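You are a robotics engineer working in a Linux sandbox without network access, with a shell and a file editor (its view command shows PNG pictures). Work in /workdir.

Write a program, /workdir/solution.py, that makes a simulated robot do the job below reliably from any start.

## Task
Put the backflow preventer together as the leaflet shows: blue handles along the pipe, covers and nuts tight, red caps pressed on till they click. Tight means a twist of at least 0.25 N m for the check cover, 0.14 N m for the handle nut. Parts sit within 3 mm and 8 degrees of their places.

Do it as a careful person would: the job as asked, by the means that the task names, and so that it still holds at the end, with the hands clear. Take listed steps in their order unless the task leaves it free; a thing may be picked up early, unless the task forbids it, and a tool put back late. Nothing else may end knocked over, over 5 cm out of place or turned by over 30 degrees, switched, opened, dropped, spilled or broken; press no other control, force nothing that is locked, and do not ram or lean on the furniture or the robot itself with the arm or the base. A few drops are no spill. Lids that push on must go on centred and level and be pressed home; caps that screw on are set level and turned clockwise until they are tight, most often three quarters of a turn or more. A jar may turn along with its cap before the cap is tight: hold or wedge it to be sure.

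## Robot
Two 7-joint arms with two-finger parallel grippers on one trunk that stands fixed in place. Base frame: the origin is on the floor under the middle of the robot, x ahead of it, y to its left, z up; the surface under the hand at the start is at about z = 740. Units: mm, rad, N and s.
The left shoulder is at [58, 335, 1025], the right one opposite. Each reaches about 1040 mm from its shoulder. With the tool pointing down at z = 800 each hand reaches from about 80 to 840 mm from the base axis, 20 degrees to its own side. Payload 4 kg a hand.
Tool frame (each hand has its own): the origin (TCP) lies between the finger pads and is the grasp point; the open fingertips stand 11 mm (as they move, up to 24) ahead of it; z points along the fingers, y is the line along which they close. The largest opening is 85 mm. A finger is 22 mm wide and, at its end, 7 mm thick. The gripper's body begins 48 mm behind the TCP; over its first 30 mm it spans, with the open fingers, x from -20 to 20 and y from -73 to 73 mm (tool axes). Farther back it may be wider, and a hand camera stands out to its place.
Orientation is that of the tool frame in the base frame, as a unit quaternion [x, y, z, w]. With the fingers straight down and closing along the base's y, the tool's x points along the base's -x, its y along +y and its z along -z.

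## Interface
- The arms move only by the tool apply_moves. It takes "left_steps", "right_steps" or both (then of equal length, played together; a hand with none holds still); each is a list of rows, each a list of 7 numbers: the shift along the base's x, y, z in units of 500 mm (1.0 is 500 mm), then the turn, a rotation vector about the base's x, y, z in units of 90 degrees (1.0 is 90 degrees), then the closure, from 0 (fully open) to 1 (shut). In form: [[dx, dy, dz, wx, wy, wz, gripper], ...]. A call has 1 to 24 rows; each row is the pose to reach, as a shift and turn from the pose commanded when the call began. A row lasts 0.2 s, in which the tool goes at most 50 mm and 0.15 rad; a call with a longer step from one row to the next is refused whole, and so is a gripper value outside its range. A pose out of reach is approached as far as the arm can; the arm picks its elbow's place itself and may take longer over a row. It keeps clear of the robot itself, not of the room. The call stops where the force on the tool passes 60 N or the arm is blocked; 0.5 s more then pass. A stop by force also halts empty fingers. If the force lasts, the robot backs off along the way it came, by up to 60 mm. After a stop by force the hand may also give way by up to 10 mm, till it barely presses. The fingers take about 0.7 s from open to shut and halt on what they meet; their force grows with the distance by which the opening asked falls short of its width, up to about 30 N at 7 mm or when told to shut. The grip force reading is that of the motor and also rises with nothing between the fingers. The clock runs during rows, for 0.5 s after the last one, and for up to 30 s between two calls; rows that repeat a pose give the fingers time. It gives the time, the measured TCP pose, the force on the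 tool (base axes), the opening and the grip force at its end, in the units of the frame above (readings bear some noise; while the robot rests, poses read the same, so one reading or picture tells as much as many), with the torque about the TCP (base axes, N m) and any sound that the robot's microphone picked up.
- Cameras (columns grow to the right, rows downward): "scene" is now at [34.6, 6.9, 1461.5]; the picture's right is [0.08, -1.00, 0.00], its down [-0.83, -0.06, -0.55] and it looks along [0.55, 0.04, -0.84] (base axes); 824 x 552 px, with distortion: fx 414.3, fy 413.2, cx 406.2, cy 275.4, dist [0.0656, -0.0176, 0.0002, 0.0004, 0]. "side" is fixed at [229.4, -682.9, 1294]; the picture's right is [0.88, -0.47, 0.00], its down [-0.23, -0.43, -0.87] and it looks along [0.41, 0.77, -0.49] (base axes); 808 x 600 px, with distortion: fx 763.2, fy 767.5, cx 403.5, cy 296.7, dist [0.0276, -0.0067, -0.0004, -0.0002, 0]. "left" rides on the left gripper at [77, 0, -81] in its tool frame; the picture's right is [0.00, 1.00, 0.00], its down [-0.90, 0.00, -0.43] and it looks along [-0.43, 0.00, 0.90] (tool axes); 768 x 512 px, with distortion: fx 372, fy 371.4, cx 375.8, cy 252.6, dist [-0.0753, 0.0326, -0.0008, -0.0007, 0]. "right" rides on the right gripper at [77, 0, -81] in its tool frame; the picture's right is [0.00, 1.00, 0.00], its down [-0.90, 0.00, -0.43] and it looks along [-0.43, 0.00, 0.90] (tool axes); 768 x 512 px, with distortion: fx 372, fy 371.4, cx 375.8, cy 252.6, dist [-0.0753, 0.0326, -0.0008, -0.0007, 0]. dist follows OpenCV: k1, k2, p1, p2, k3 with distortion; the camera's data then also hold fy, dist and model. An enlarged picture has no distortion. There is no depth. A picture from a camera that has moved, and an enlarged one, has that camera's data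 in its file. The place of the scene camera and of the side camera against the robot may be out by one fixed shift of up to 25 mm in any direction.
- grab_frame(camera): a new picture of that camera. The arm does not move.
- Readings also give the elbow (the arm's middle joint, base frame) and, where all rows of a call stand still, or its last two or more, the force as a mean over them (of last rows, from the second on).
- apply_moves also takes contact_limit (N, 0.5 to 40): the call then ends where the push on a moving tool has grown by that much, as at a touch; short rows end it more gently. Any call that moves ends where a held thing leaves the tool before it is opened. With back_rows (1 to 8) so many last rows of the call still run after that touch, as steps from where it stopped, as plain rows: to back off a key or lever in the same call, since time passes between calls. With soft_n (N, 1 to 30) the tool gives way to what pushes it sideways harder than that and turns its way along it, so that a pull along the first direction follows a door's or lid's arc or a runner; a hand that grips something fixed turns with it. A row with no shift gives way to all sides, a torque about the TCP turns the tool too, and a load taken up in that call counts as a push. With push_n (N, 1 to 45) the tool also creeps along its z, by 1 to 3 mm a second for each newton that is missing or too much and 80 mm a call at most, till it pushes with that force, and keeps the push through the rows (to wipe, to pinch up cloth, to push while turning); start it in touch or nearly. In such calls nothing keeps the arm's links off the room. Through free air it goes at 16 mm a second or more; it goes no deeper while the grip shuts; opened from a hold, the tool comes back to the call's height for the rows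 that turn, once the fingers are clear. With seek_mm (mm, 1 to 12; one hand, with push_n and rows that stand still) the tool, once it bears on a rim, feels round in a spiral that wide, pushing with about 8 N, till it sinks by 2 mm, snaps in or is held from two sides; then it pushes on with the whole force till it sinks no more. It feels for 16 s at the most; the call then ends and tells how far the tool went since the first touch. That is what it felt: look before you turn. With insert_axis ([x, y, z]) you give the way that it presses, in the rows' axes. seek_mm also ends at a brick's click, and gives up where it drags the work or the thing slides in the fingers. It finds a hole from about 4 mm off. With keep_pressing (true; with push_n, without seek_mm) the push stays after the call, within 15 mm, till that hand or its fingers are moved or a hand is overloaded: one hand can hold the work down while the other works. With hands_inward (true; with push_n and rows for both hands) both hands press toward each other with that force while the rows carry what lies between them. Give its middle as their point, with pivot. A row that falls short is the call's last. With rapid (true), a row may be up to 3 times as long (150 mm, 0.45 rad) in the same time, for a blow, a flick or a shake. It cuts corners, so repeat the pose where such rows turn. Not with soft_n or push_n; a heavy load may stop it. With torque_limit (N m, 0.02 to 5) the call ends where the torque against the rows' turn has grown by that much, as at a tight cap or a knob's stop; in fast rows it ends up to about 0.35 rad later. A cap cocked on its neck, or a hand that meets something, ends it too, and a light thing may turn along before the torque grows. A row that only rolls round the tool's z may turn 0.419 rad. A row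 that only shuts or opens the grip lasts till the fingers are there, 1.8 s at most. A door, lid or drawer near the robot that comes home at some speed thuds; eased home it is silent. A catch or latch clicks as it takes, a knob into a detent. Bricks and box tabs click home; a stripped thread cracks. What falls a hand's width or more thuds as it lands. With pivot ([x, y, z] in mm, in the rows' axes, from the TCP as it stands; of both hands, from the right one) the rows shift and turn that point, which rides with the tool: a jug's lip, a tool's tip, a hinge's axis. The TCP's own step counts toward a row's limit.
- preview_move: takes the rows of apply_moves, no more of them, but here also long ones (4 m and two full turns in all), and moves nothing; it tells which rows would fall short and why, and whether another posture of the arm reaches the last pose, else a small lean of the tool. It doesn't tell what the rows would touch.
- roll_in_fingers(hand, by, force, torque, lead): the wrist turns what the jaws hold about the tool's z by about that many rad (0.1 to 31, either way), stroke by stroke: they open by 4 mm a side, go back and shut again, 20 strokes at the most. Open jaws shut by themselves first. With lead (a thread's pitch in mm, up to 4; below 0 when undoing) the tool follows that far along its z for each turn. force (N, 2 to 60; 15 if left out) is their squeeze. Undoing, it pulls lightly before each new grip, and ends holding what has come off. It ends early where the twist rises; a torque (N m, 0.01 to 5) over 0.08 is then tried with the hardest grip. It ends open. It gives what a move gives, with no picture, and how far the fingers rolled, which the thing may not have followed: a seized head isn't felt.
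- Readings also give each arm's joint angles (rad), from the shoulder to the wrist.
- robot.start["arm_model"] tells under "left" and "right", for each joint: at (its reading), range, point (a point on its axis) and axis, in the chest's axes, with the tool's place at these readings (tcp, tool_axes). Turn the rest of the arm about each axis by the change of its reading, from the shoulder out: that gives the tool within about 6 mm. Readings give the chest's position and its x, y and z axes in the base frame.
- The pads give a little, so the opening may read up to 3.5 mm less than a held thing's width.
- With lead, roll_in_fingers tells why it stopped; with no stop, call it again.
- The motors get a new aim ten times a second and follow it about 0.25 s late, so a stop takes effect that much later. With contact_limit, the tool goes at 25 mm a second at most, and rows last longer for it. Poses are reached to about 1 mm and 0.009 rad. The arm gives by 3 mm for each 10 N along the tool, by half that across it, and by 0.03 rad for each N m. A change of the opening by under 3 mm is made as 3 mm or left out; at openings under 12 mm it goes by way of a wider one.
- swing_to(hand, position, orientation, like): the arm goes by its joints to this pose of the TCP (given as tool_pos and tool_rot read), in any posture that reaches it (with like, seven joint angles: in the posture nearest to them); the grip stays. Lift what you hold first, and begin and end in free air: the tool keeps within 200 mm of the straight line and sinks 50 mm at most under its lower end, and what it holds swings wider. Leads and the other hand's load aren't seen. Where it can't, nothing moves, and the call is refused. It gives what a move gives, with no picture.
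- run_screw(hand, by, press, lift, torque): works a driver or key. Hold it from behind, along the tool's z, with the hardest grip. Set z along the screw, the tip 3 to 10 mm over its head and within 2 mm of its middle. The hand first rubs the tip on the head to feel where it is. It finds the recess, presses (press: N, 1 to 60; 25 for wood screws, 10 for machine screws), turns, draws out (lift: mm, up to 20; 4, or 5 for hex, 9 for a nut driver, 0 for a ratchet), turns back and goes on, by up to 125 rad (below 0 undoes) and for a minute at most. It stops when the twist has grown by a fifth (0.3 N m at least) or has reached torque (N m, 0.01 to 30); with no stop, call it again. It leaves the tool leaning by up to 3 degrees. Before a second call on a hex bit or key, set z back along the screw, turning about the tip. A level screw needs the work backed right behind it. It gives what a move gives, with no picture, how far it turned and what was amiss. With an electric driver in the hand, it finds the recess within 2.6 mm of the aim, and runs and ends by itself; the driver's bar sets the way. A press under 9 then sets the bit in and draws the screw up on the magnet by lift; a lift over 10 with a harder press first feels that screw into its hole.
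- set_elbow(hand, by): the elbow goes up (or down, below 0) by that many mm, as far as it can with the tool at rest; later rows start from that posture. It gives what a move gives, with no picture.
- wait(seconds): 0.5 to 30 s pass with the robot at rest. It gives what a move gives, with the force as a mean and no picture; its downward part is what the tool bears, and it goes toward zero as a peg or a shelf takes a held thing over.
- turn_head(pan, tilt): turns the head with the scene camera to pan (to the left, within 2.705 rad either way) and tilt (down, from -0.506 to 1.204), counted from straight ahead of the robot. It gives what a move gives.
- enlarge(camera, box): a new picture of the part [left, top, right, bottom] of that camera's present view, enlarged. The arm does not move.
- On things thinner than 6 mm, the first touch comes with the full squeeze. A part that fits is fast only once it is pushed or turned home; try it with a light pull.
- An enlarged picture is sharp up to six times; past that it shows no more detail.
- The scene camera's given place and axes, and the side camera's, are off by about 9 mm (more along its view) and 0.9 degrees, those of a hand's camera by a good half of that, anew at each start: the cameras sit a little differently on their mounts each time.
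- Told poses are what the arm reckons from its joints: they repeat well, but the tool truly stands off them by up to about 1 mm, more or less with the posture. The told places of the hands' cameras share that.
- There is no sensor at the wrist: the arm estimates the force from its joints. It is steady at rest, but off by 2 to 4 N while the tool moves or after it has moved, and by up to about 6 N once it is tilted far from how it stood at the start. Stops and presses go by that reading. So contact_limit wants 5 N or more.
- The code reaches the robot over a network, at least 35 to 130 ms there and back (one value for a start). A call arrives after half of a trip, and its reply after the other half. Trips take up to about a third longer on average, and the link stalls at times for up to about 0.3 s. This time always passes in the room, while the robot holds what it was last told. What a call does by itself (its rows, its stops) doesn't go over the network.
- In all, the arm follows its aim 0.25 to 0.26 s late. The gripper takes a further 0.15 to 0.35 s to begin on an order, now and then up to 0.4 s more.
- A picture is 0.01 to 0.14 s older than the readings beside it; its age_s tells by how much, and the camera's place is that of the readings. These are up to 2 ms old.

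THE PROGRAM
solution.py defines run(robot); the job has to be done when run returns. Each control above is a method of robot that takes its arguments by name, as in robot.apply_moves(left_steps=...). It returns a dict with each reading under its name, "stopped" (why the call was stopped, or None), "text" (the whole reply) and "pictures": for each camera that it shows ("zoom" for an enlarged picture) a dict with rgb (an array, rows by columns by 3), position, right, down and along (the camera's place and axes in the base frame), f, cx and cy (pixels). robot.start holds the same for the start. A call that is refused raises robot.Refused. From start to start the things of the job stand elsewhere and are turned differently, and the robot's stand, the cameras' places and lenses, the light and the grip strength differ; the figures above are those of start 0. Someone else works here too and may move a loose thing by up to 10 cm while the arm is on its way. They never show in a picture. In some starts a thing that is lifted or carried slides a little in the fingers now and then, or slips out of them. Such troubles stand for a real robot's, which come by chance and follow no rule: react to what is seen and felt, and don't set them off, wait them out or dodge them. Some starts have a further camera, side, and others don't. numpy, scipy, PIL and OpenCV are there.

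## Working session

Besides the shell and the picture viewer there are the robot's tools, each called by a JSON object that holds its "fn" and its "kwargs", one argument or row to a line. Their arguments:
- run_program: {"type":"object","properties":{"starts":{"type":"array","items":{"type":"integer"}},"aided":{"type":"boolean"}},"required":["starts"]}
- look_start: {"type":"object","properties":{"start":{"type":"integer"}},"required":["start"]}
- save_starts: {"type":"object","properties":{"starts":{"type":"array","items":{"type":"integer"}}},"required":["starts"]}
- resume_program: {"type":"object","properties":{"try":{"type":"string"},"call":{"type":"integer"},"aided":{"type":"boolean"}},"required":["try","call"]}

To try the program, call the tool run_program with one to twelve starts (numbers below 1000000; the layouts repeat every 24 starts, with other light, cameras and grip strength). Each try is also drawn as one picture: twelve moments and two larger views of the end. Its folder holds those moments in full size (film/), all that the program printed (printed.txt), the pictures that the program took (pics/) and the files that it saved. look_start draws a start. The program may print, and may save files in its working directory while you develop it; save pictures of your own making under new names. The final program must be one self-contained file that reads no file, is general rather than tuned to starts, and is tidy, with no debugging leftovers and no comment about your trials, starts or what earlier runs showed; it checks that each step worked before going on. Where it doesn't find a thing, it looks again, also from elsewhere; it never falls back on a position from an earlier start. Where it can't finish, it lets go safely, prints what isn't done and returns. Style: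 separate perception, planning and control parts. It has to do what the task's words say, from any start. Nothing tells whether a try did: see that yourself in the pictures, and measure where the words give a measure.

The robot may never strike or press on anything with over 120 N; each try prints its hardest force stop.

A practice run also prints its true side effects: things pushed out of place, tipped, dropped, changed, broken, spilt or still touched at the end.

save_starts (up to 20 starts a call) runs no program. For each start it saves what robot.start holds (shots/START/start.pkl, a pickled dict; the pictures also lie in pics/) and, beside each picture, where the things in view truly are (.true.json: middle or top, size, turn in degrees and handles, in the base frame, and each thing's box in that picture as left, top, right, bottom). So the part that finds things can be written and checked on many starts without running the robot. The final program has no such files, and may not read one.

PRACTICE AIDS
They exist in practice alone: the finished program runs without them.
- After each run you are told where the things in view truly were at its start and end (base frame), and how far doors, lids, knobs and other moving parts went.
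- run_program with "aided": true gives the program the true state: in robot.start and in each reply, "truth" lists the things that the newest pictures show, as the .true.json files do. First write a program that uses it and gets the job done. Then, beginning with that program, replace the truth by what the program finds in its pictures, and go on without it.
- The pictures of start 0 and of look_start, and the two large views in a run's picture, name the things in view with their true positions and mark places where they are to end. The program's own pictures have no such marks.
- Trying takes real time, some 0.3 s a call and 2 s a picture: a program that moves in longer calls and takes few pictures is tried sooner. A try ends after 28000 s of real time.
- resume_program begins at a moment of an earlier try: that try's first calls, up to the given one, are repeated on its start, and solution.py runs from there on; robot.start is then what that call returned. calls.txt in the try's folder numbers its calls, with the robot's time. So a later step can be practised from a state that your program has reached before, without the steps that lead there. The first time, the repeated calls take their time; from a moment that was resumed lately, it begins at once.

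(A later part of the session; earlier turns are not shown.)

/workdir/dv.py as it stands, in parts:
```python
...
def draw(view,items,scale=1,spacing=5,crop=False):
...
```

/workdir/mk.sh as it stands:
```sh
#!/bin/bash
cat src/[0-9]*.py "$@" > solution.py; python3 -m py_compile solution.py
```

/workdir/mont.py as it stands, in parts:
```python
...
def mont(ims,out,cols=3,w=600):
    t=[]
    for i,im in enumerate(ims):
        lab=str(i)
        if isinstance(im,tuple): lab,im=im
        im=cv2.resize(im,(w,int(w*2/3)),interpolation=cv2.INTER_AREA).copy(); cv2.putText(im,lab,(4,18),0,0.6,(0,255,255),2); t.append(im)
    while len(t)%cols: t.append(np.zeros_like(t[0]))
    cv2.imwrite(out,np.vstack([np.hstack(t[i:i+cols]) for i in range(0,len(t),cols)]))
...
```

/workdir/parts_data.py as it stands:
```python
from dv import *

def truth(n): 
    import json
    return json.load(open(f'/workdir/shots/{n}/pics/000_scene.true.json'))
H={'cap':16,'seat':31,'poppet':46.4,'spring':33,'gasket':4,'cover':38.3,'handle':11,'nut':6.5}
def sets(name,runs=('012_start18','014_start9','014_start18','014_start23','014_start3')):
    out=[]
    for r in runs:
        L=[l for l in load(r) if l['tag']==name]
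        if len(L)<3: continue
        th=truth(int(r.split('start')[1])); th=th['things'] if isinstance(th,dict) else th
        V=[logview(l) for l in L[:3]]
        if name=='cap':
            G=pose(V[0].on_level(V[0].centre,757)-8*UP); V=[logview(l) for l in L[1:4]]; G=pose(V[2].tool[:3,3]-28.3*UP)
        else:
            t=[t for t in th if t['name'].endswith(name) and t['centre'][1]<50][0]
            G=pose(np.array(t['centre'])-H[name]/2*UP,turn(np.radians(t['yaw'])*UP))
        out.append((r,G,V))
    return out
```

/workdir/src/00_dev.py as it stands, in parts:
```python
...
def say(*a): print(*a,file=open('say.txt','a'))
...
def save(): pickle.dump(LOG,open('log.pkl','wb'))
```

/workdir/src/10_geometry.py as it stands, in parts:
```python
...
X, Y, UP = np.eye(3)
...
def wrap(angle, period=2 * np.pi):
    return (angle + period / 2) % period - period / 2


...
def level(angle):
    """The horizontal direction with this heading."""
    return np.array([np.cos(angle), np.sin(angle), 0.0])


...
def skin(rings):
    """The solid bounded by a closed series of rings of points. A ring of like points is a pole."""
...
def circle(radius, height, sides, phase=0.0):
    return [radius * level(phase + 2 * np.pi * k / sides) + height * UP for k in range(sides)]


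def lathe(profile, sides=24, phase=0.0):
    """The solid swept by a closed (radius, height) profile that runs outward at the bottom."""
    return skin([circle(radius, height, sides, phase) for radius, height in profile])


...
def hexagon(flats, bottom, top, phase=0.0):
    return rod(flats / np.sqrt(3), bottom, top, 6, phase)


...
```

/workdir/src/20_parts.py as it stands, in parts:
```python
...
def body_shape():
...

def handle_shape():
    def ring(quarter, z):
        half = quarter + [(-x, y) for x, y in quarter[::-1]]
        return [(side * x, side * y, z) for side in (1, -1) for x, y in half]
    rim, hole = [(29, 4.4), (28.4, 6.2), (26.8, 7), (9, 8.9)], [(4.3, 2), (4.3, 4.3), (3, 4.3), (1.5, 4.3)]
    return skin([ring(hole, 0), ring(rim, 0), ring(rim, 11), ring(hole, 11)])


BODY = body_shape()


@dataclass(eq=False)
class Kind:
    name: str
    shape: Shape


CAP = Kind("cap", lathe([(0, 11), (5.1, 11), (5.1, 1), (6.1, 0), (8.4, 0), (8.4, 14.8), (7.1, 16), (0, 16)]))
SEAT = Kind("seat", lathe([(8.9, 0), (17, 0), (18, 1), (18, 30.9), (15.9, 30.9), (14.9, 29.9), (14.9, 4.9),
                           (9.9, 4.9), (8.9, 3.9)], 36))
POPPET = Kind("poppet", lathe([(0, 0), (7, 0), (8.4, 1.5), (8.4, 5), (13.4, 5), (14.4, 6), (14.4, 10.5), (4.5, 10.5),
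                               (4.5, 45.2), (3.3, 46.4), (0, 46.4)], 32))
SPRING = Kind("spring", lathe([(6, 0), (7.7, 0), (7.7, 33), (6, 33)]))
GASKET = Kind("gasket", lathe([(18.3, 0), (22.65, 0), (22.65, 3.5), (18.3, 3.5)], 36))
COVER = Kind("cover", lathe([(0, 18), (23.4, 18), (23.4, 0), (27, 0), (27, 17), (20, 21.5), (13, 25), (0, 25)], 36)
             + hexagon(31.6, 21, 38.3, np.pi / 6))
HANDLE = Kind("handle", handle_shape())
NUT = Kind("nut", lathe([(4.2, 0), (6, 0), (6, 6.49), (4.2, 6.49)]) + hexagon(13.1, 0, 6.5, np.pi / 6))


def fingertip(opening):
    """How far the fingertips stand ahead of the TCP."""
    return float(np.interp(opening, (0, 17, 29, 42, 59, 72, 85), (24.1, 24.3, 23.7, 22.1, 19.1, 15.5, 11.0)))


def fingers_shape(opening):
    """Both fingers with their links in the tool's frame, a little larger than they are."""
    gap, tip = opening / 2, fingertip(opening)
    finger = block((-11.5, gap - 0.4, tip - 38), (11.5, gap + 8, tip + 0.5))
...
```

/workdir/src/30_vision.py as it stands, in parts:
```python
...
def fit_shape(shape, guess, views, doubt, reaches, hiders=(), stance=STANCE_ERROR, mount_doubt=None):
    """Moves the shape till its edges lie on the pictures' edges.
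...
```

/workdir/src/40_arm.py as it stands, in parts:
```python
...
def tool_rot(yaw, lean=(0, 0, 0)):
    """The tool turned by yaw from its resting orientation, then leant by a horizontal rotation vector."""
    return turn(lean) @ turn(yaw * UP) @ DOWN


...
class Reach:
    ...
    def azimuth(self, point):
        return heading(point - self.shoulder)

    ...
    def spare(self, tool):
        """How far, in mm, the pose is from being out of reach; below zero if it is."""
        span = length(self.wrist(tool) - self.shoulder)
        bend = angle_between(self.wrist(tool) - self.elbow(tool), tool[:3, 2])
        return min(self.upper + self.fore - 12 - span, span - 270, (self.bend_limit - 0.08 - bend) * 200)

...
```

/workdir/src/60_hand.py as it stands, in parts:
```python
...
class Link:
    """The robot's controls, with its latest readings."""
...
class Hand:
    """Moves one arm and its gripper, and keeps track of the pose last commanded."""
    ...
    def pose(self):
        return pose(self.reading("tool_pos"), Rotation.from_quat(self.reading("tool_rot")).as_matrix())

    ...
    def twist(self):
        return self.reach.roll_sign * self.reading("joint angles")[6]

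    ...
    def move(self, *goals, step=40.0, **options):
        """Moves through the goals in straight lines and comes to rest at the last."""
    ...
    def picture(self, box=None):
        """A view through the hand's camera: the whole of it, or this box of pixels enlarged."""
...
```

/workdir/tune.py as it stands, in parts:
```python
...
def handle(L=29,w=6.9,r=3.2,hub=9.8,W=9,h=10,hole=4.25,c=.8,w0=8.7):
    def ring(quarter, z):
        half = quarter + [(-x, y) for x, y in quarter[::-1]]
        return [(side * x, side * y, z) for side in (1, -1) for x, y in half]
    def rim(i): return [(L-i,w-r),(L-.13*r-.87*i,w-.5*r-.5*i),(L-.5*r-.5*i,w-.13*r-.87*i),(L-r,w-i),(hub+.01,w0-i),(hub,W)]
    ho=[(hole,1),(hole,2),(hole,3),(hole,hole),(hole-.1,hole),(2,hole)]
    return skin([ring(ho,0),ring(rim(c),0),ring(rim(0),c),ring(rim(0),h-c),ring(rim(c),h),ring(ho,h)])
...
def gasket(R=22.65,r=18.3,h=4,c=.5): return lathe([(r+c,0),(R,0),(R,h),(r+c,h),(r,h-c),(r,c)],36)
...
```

View /workdir/tmp/a.png

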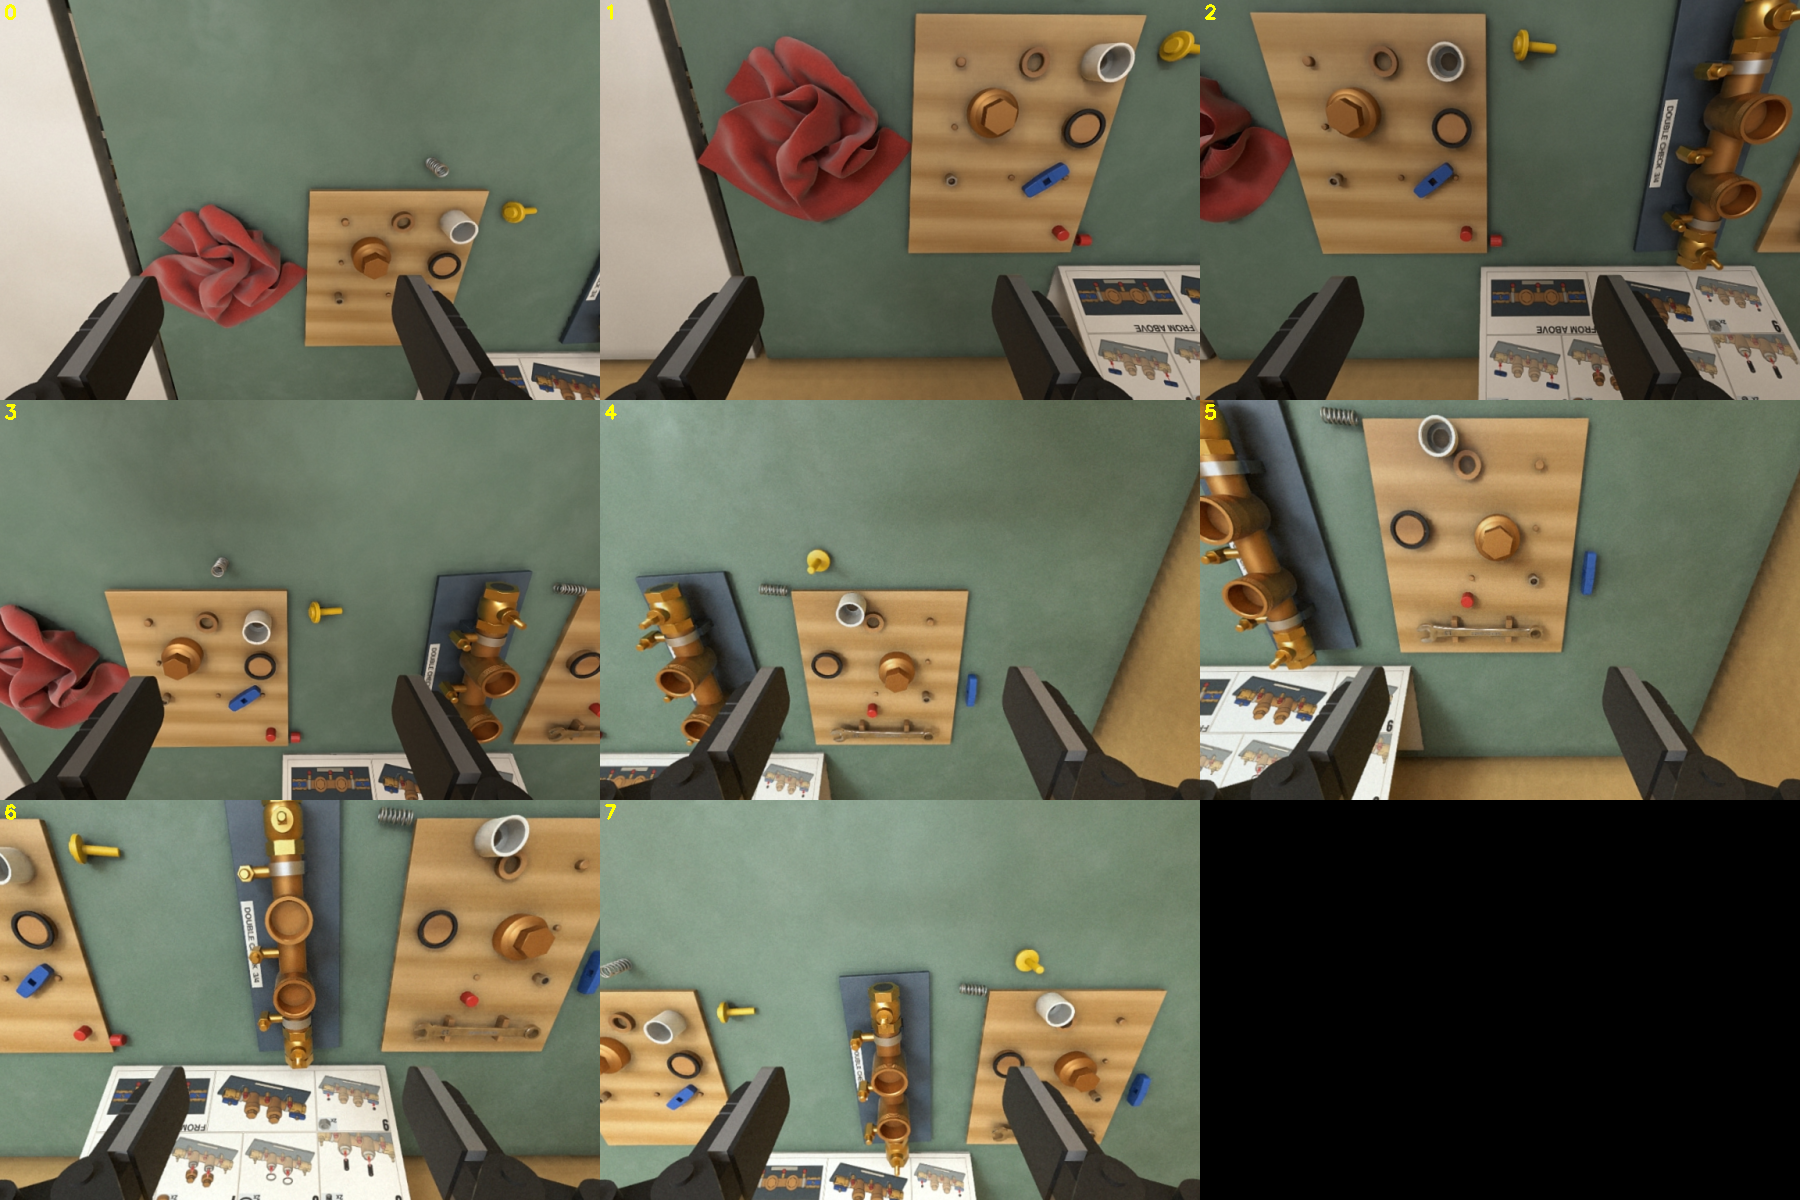

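```bash
cd /workdir && rm -f tmp/a.png; python3 - <<'E'
from tune import *
ims=[]
hs=handle(28.6,7.7,4,9.8,8.8,11,4.35,.1); gs=gasket(22.6,18.3,4,.5)
for name,s in (('handle',hs),('gasket',gs)):
  for r,g,V in sets(name)[1:3]:
    f=fit_shape(s,g,V,[2,2,2,.003,.003,.03],[3,2,1,.5,.3]); print(name,r,f.pose[:3,3],f.match)
    for v in V[:3]: ims.append(draw(v,[(s,f.pose)],2,9,1))
mont(ims,'tmp/a.png',3,560)
E
```

```text
handle 014_start9 [ 665.01 -349.4   750.21] 0.6638434985852895
handle 014_start18 [ 617.14 -351.91  750.67] 0.6774553690829861
gasket 014_start9 [ 665.05 -199.81  759.78] 0.49840486891233315
gasket 014_start18 [ 614.73 -200.2   760.41] 0.5733463798030799
```

View /workdir/tmp/a.png

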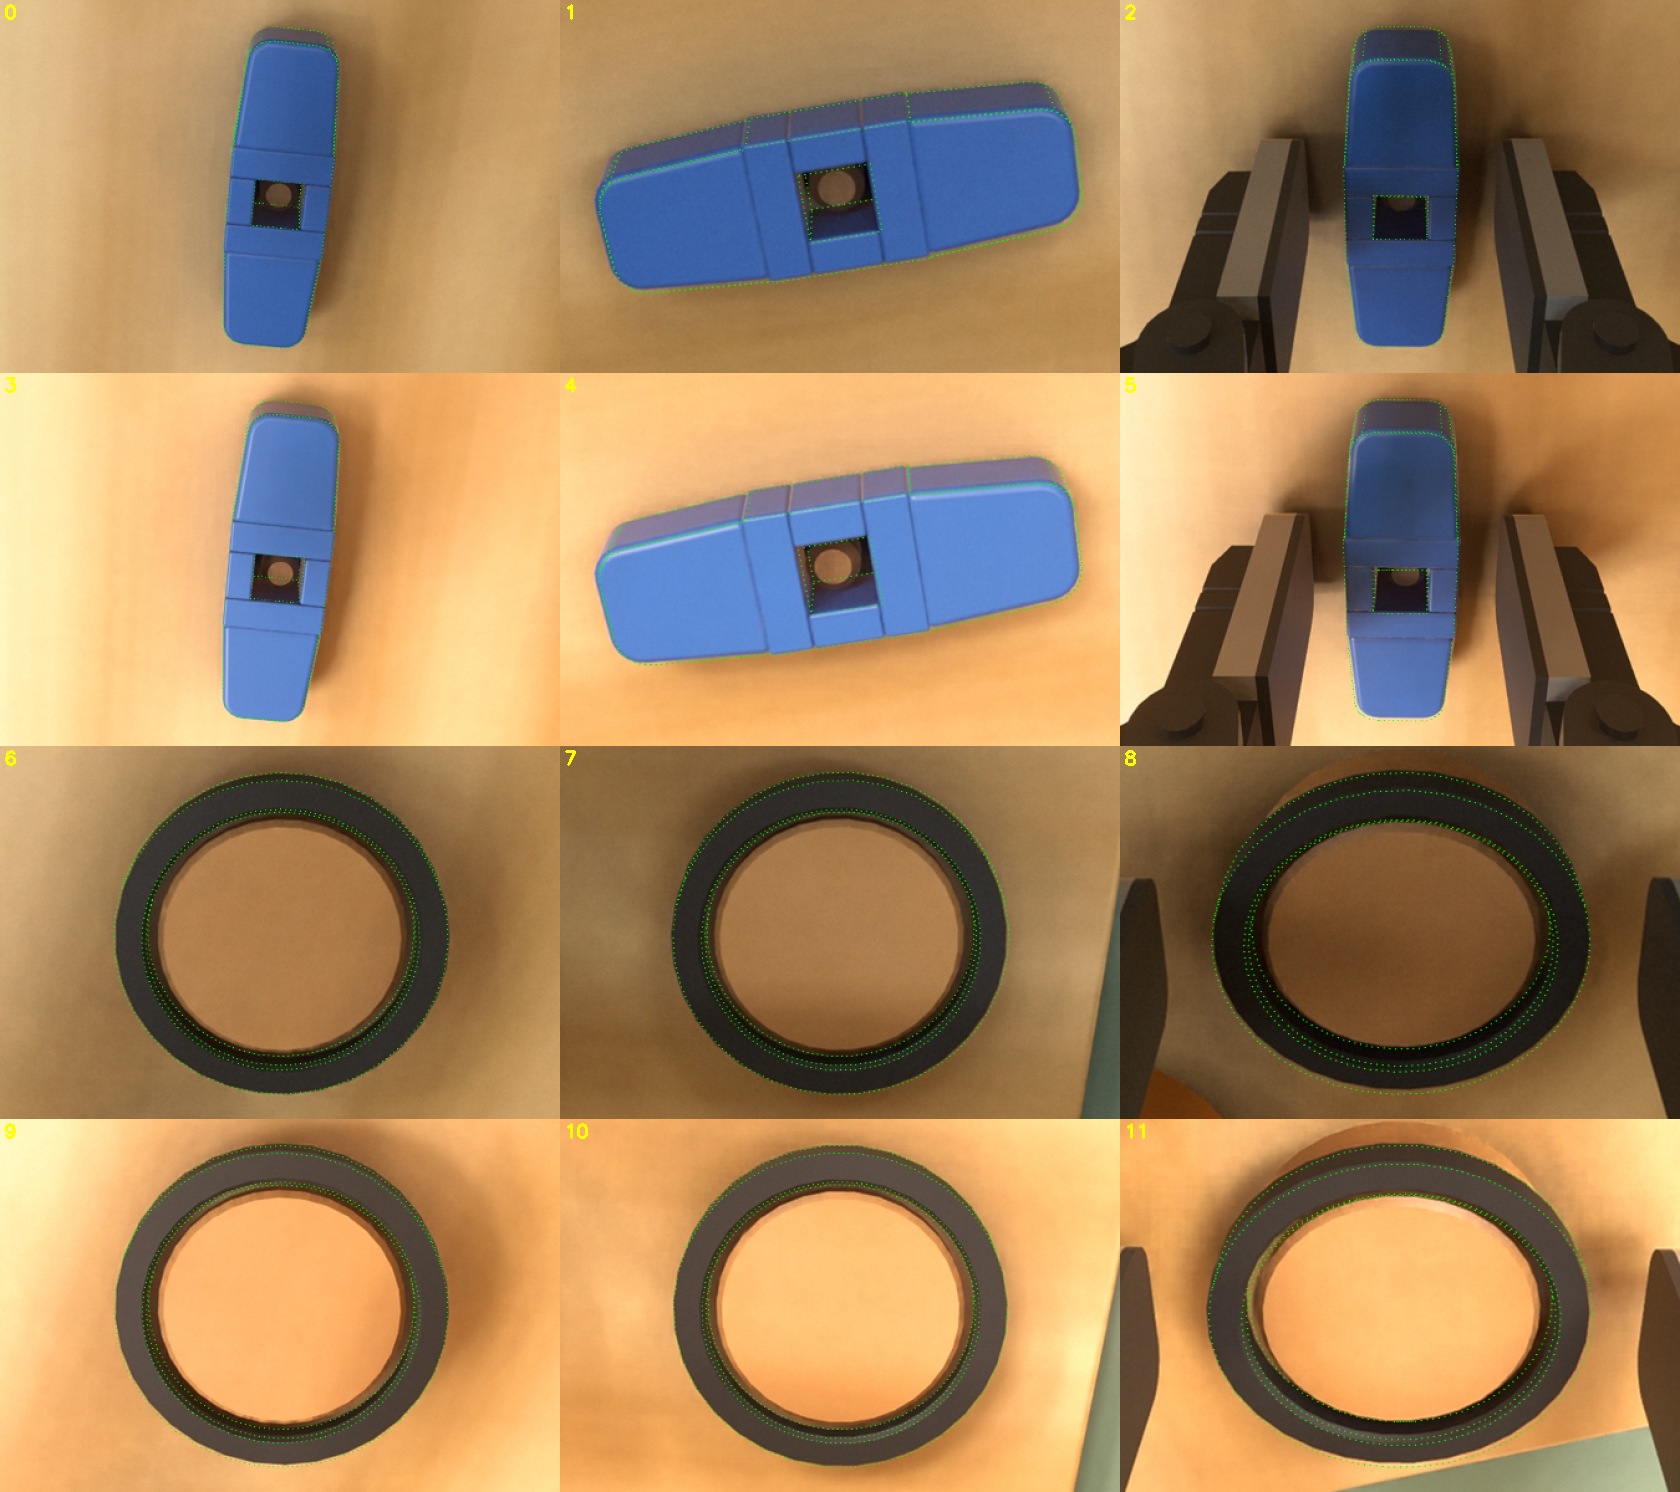

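```bash
cd /workdir && python3 - <<'E'
import re
s=open('src/20_parts.py').read()
a=s.index('def handle_shape'); b=s.index('def fingertip')
s=s[:a]+'''def handle_shape():
    def ring(quarter, z):
        half = quarter + [(-x, y) for x, y in quarter[::-1]]
        return [(side * x, side * y, z) for side in (1, -1) for x, y in half]
    rim = [(28.6, 3.7), (28.1, 5.6), (26.6, 7.0), (24.6, 7.6), (9.8, 8.8)]
    hole = [(4.35, 1), (4.35, 2), (4.35, 3), (4.35, 4.35), (2, 4.35)]
    return skin([ring(hole, 0), ring(rim, 0), ring(rim, 11), ring(hole, 11)])


def nut_shape():
    def ring(z):
        return [6.55 / np.cos(wrap(a, np.pi / 3)) * level(a) + z * UP for a in np.arange(24) * np.pi / 12]
    return skin([circle(4.3, 0, 24), ring(0), ring(6.4), circle(4.3, 6.4, 24)])


BODY = body_shape()


@dataclass(eq=False)
class Kind:
    name: str
    shape: Shape


CAP = Kind("cap", lathe([(0, 11), (5.1, 11), (5.1, 1), (6.1, 0), (8.4, 0), (8.4, 14.8), (7.1, 16), (0, 16)]))
SEAT = Kind("seat", lathe([(8.9, 0), (16.6, 0), (18, 1.4), (18, 30.9), (15.9, 30.9), (14.9, 29.9), (14.9, 4.9),
                           (9.9, 4.9), (8.9, 3.9)], 36))
POPPET = Kind("poppet", lathe([(0, 0), (7, 0), (8.4, 1.5), (8.4, 5.3), (13.4, 5.3), (14.4, 6.3), (14.4, 10.1),
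                               (4.5, 12), (4.5, 45.4), (3.3, 46.6), (0, 46.6)], 32))
SPRING = Kind("spring", lathe([(6, 0), (7.7, 0), (7.7, 33), (6, 33)]))
GASKET = Kind("gasket", lathe([(18.3, 0), (22.6, 0), (22.6, 3.9), (18.3, 3.9)], 36))
COVER = Kind("cover", lathe([(0, 18), (23.4, 18), (23.4, 0), (27, 0), (27, 17), (20.2, 21.5), (13, 25), (0, 25)], 36)
             + hexagon(31.4, 21, 38.4, np.pi / 6))
HANDLE = Kind("handle", handle_shape())
NUT = Kind("nut", nut_shape())


'''+s[b:]
open('src/20_parts.py','w').write(s)
E
cat > e11.py <<'E'
def run(robot):
  try:
    link=Link(robot); TAG[0]='survey'
    for side,rows in (('right',(-30,-310)),('left',(230,500))):
        H=Hand(link,side)
        for k,y in enumerate(rows):
            for x in (400,560,720)[::1-2*k*0][::-1 if k==0 else 1]:
                p=np.array([x,y,1010.]); a=H.reach.azimuth(p)
                g=pose(p,tool_rot(np.pi,-0.44*Y))
                say(H.reach.spare(g),H.reach.twist(g))
                try: H.move(g); H.picture()
                except Setback as e: say('SETBACK',e)
        H.move(pose([330,430 if side=='left' else -430,1000],tool_rot(np.pi)))
  except Exception: import traceback; say(traceback.format_exc()); print("EXC")
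  finally: save()
E
./mk.sh e11.py
```

```text
(no output)
```

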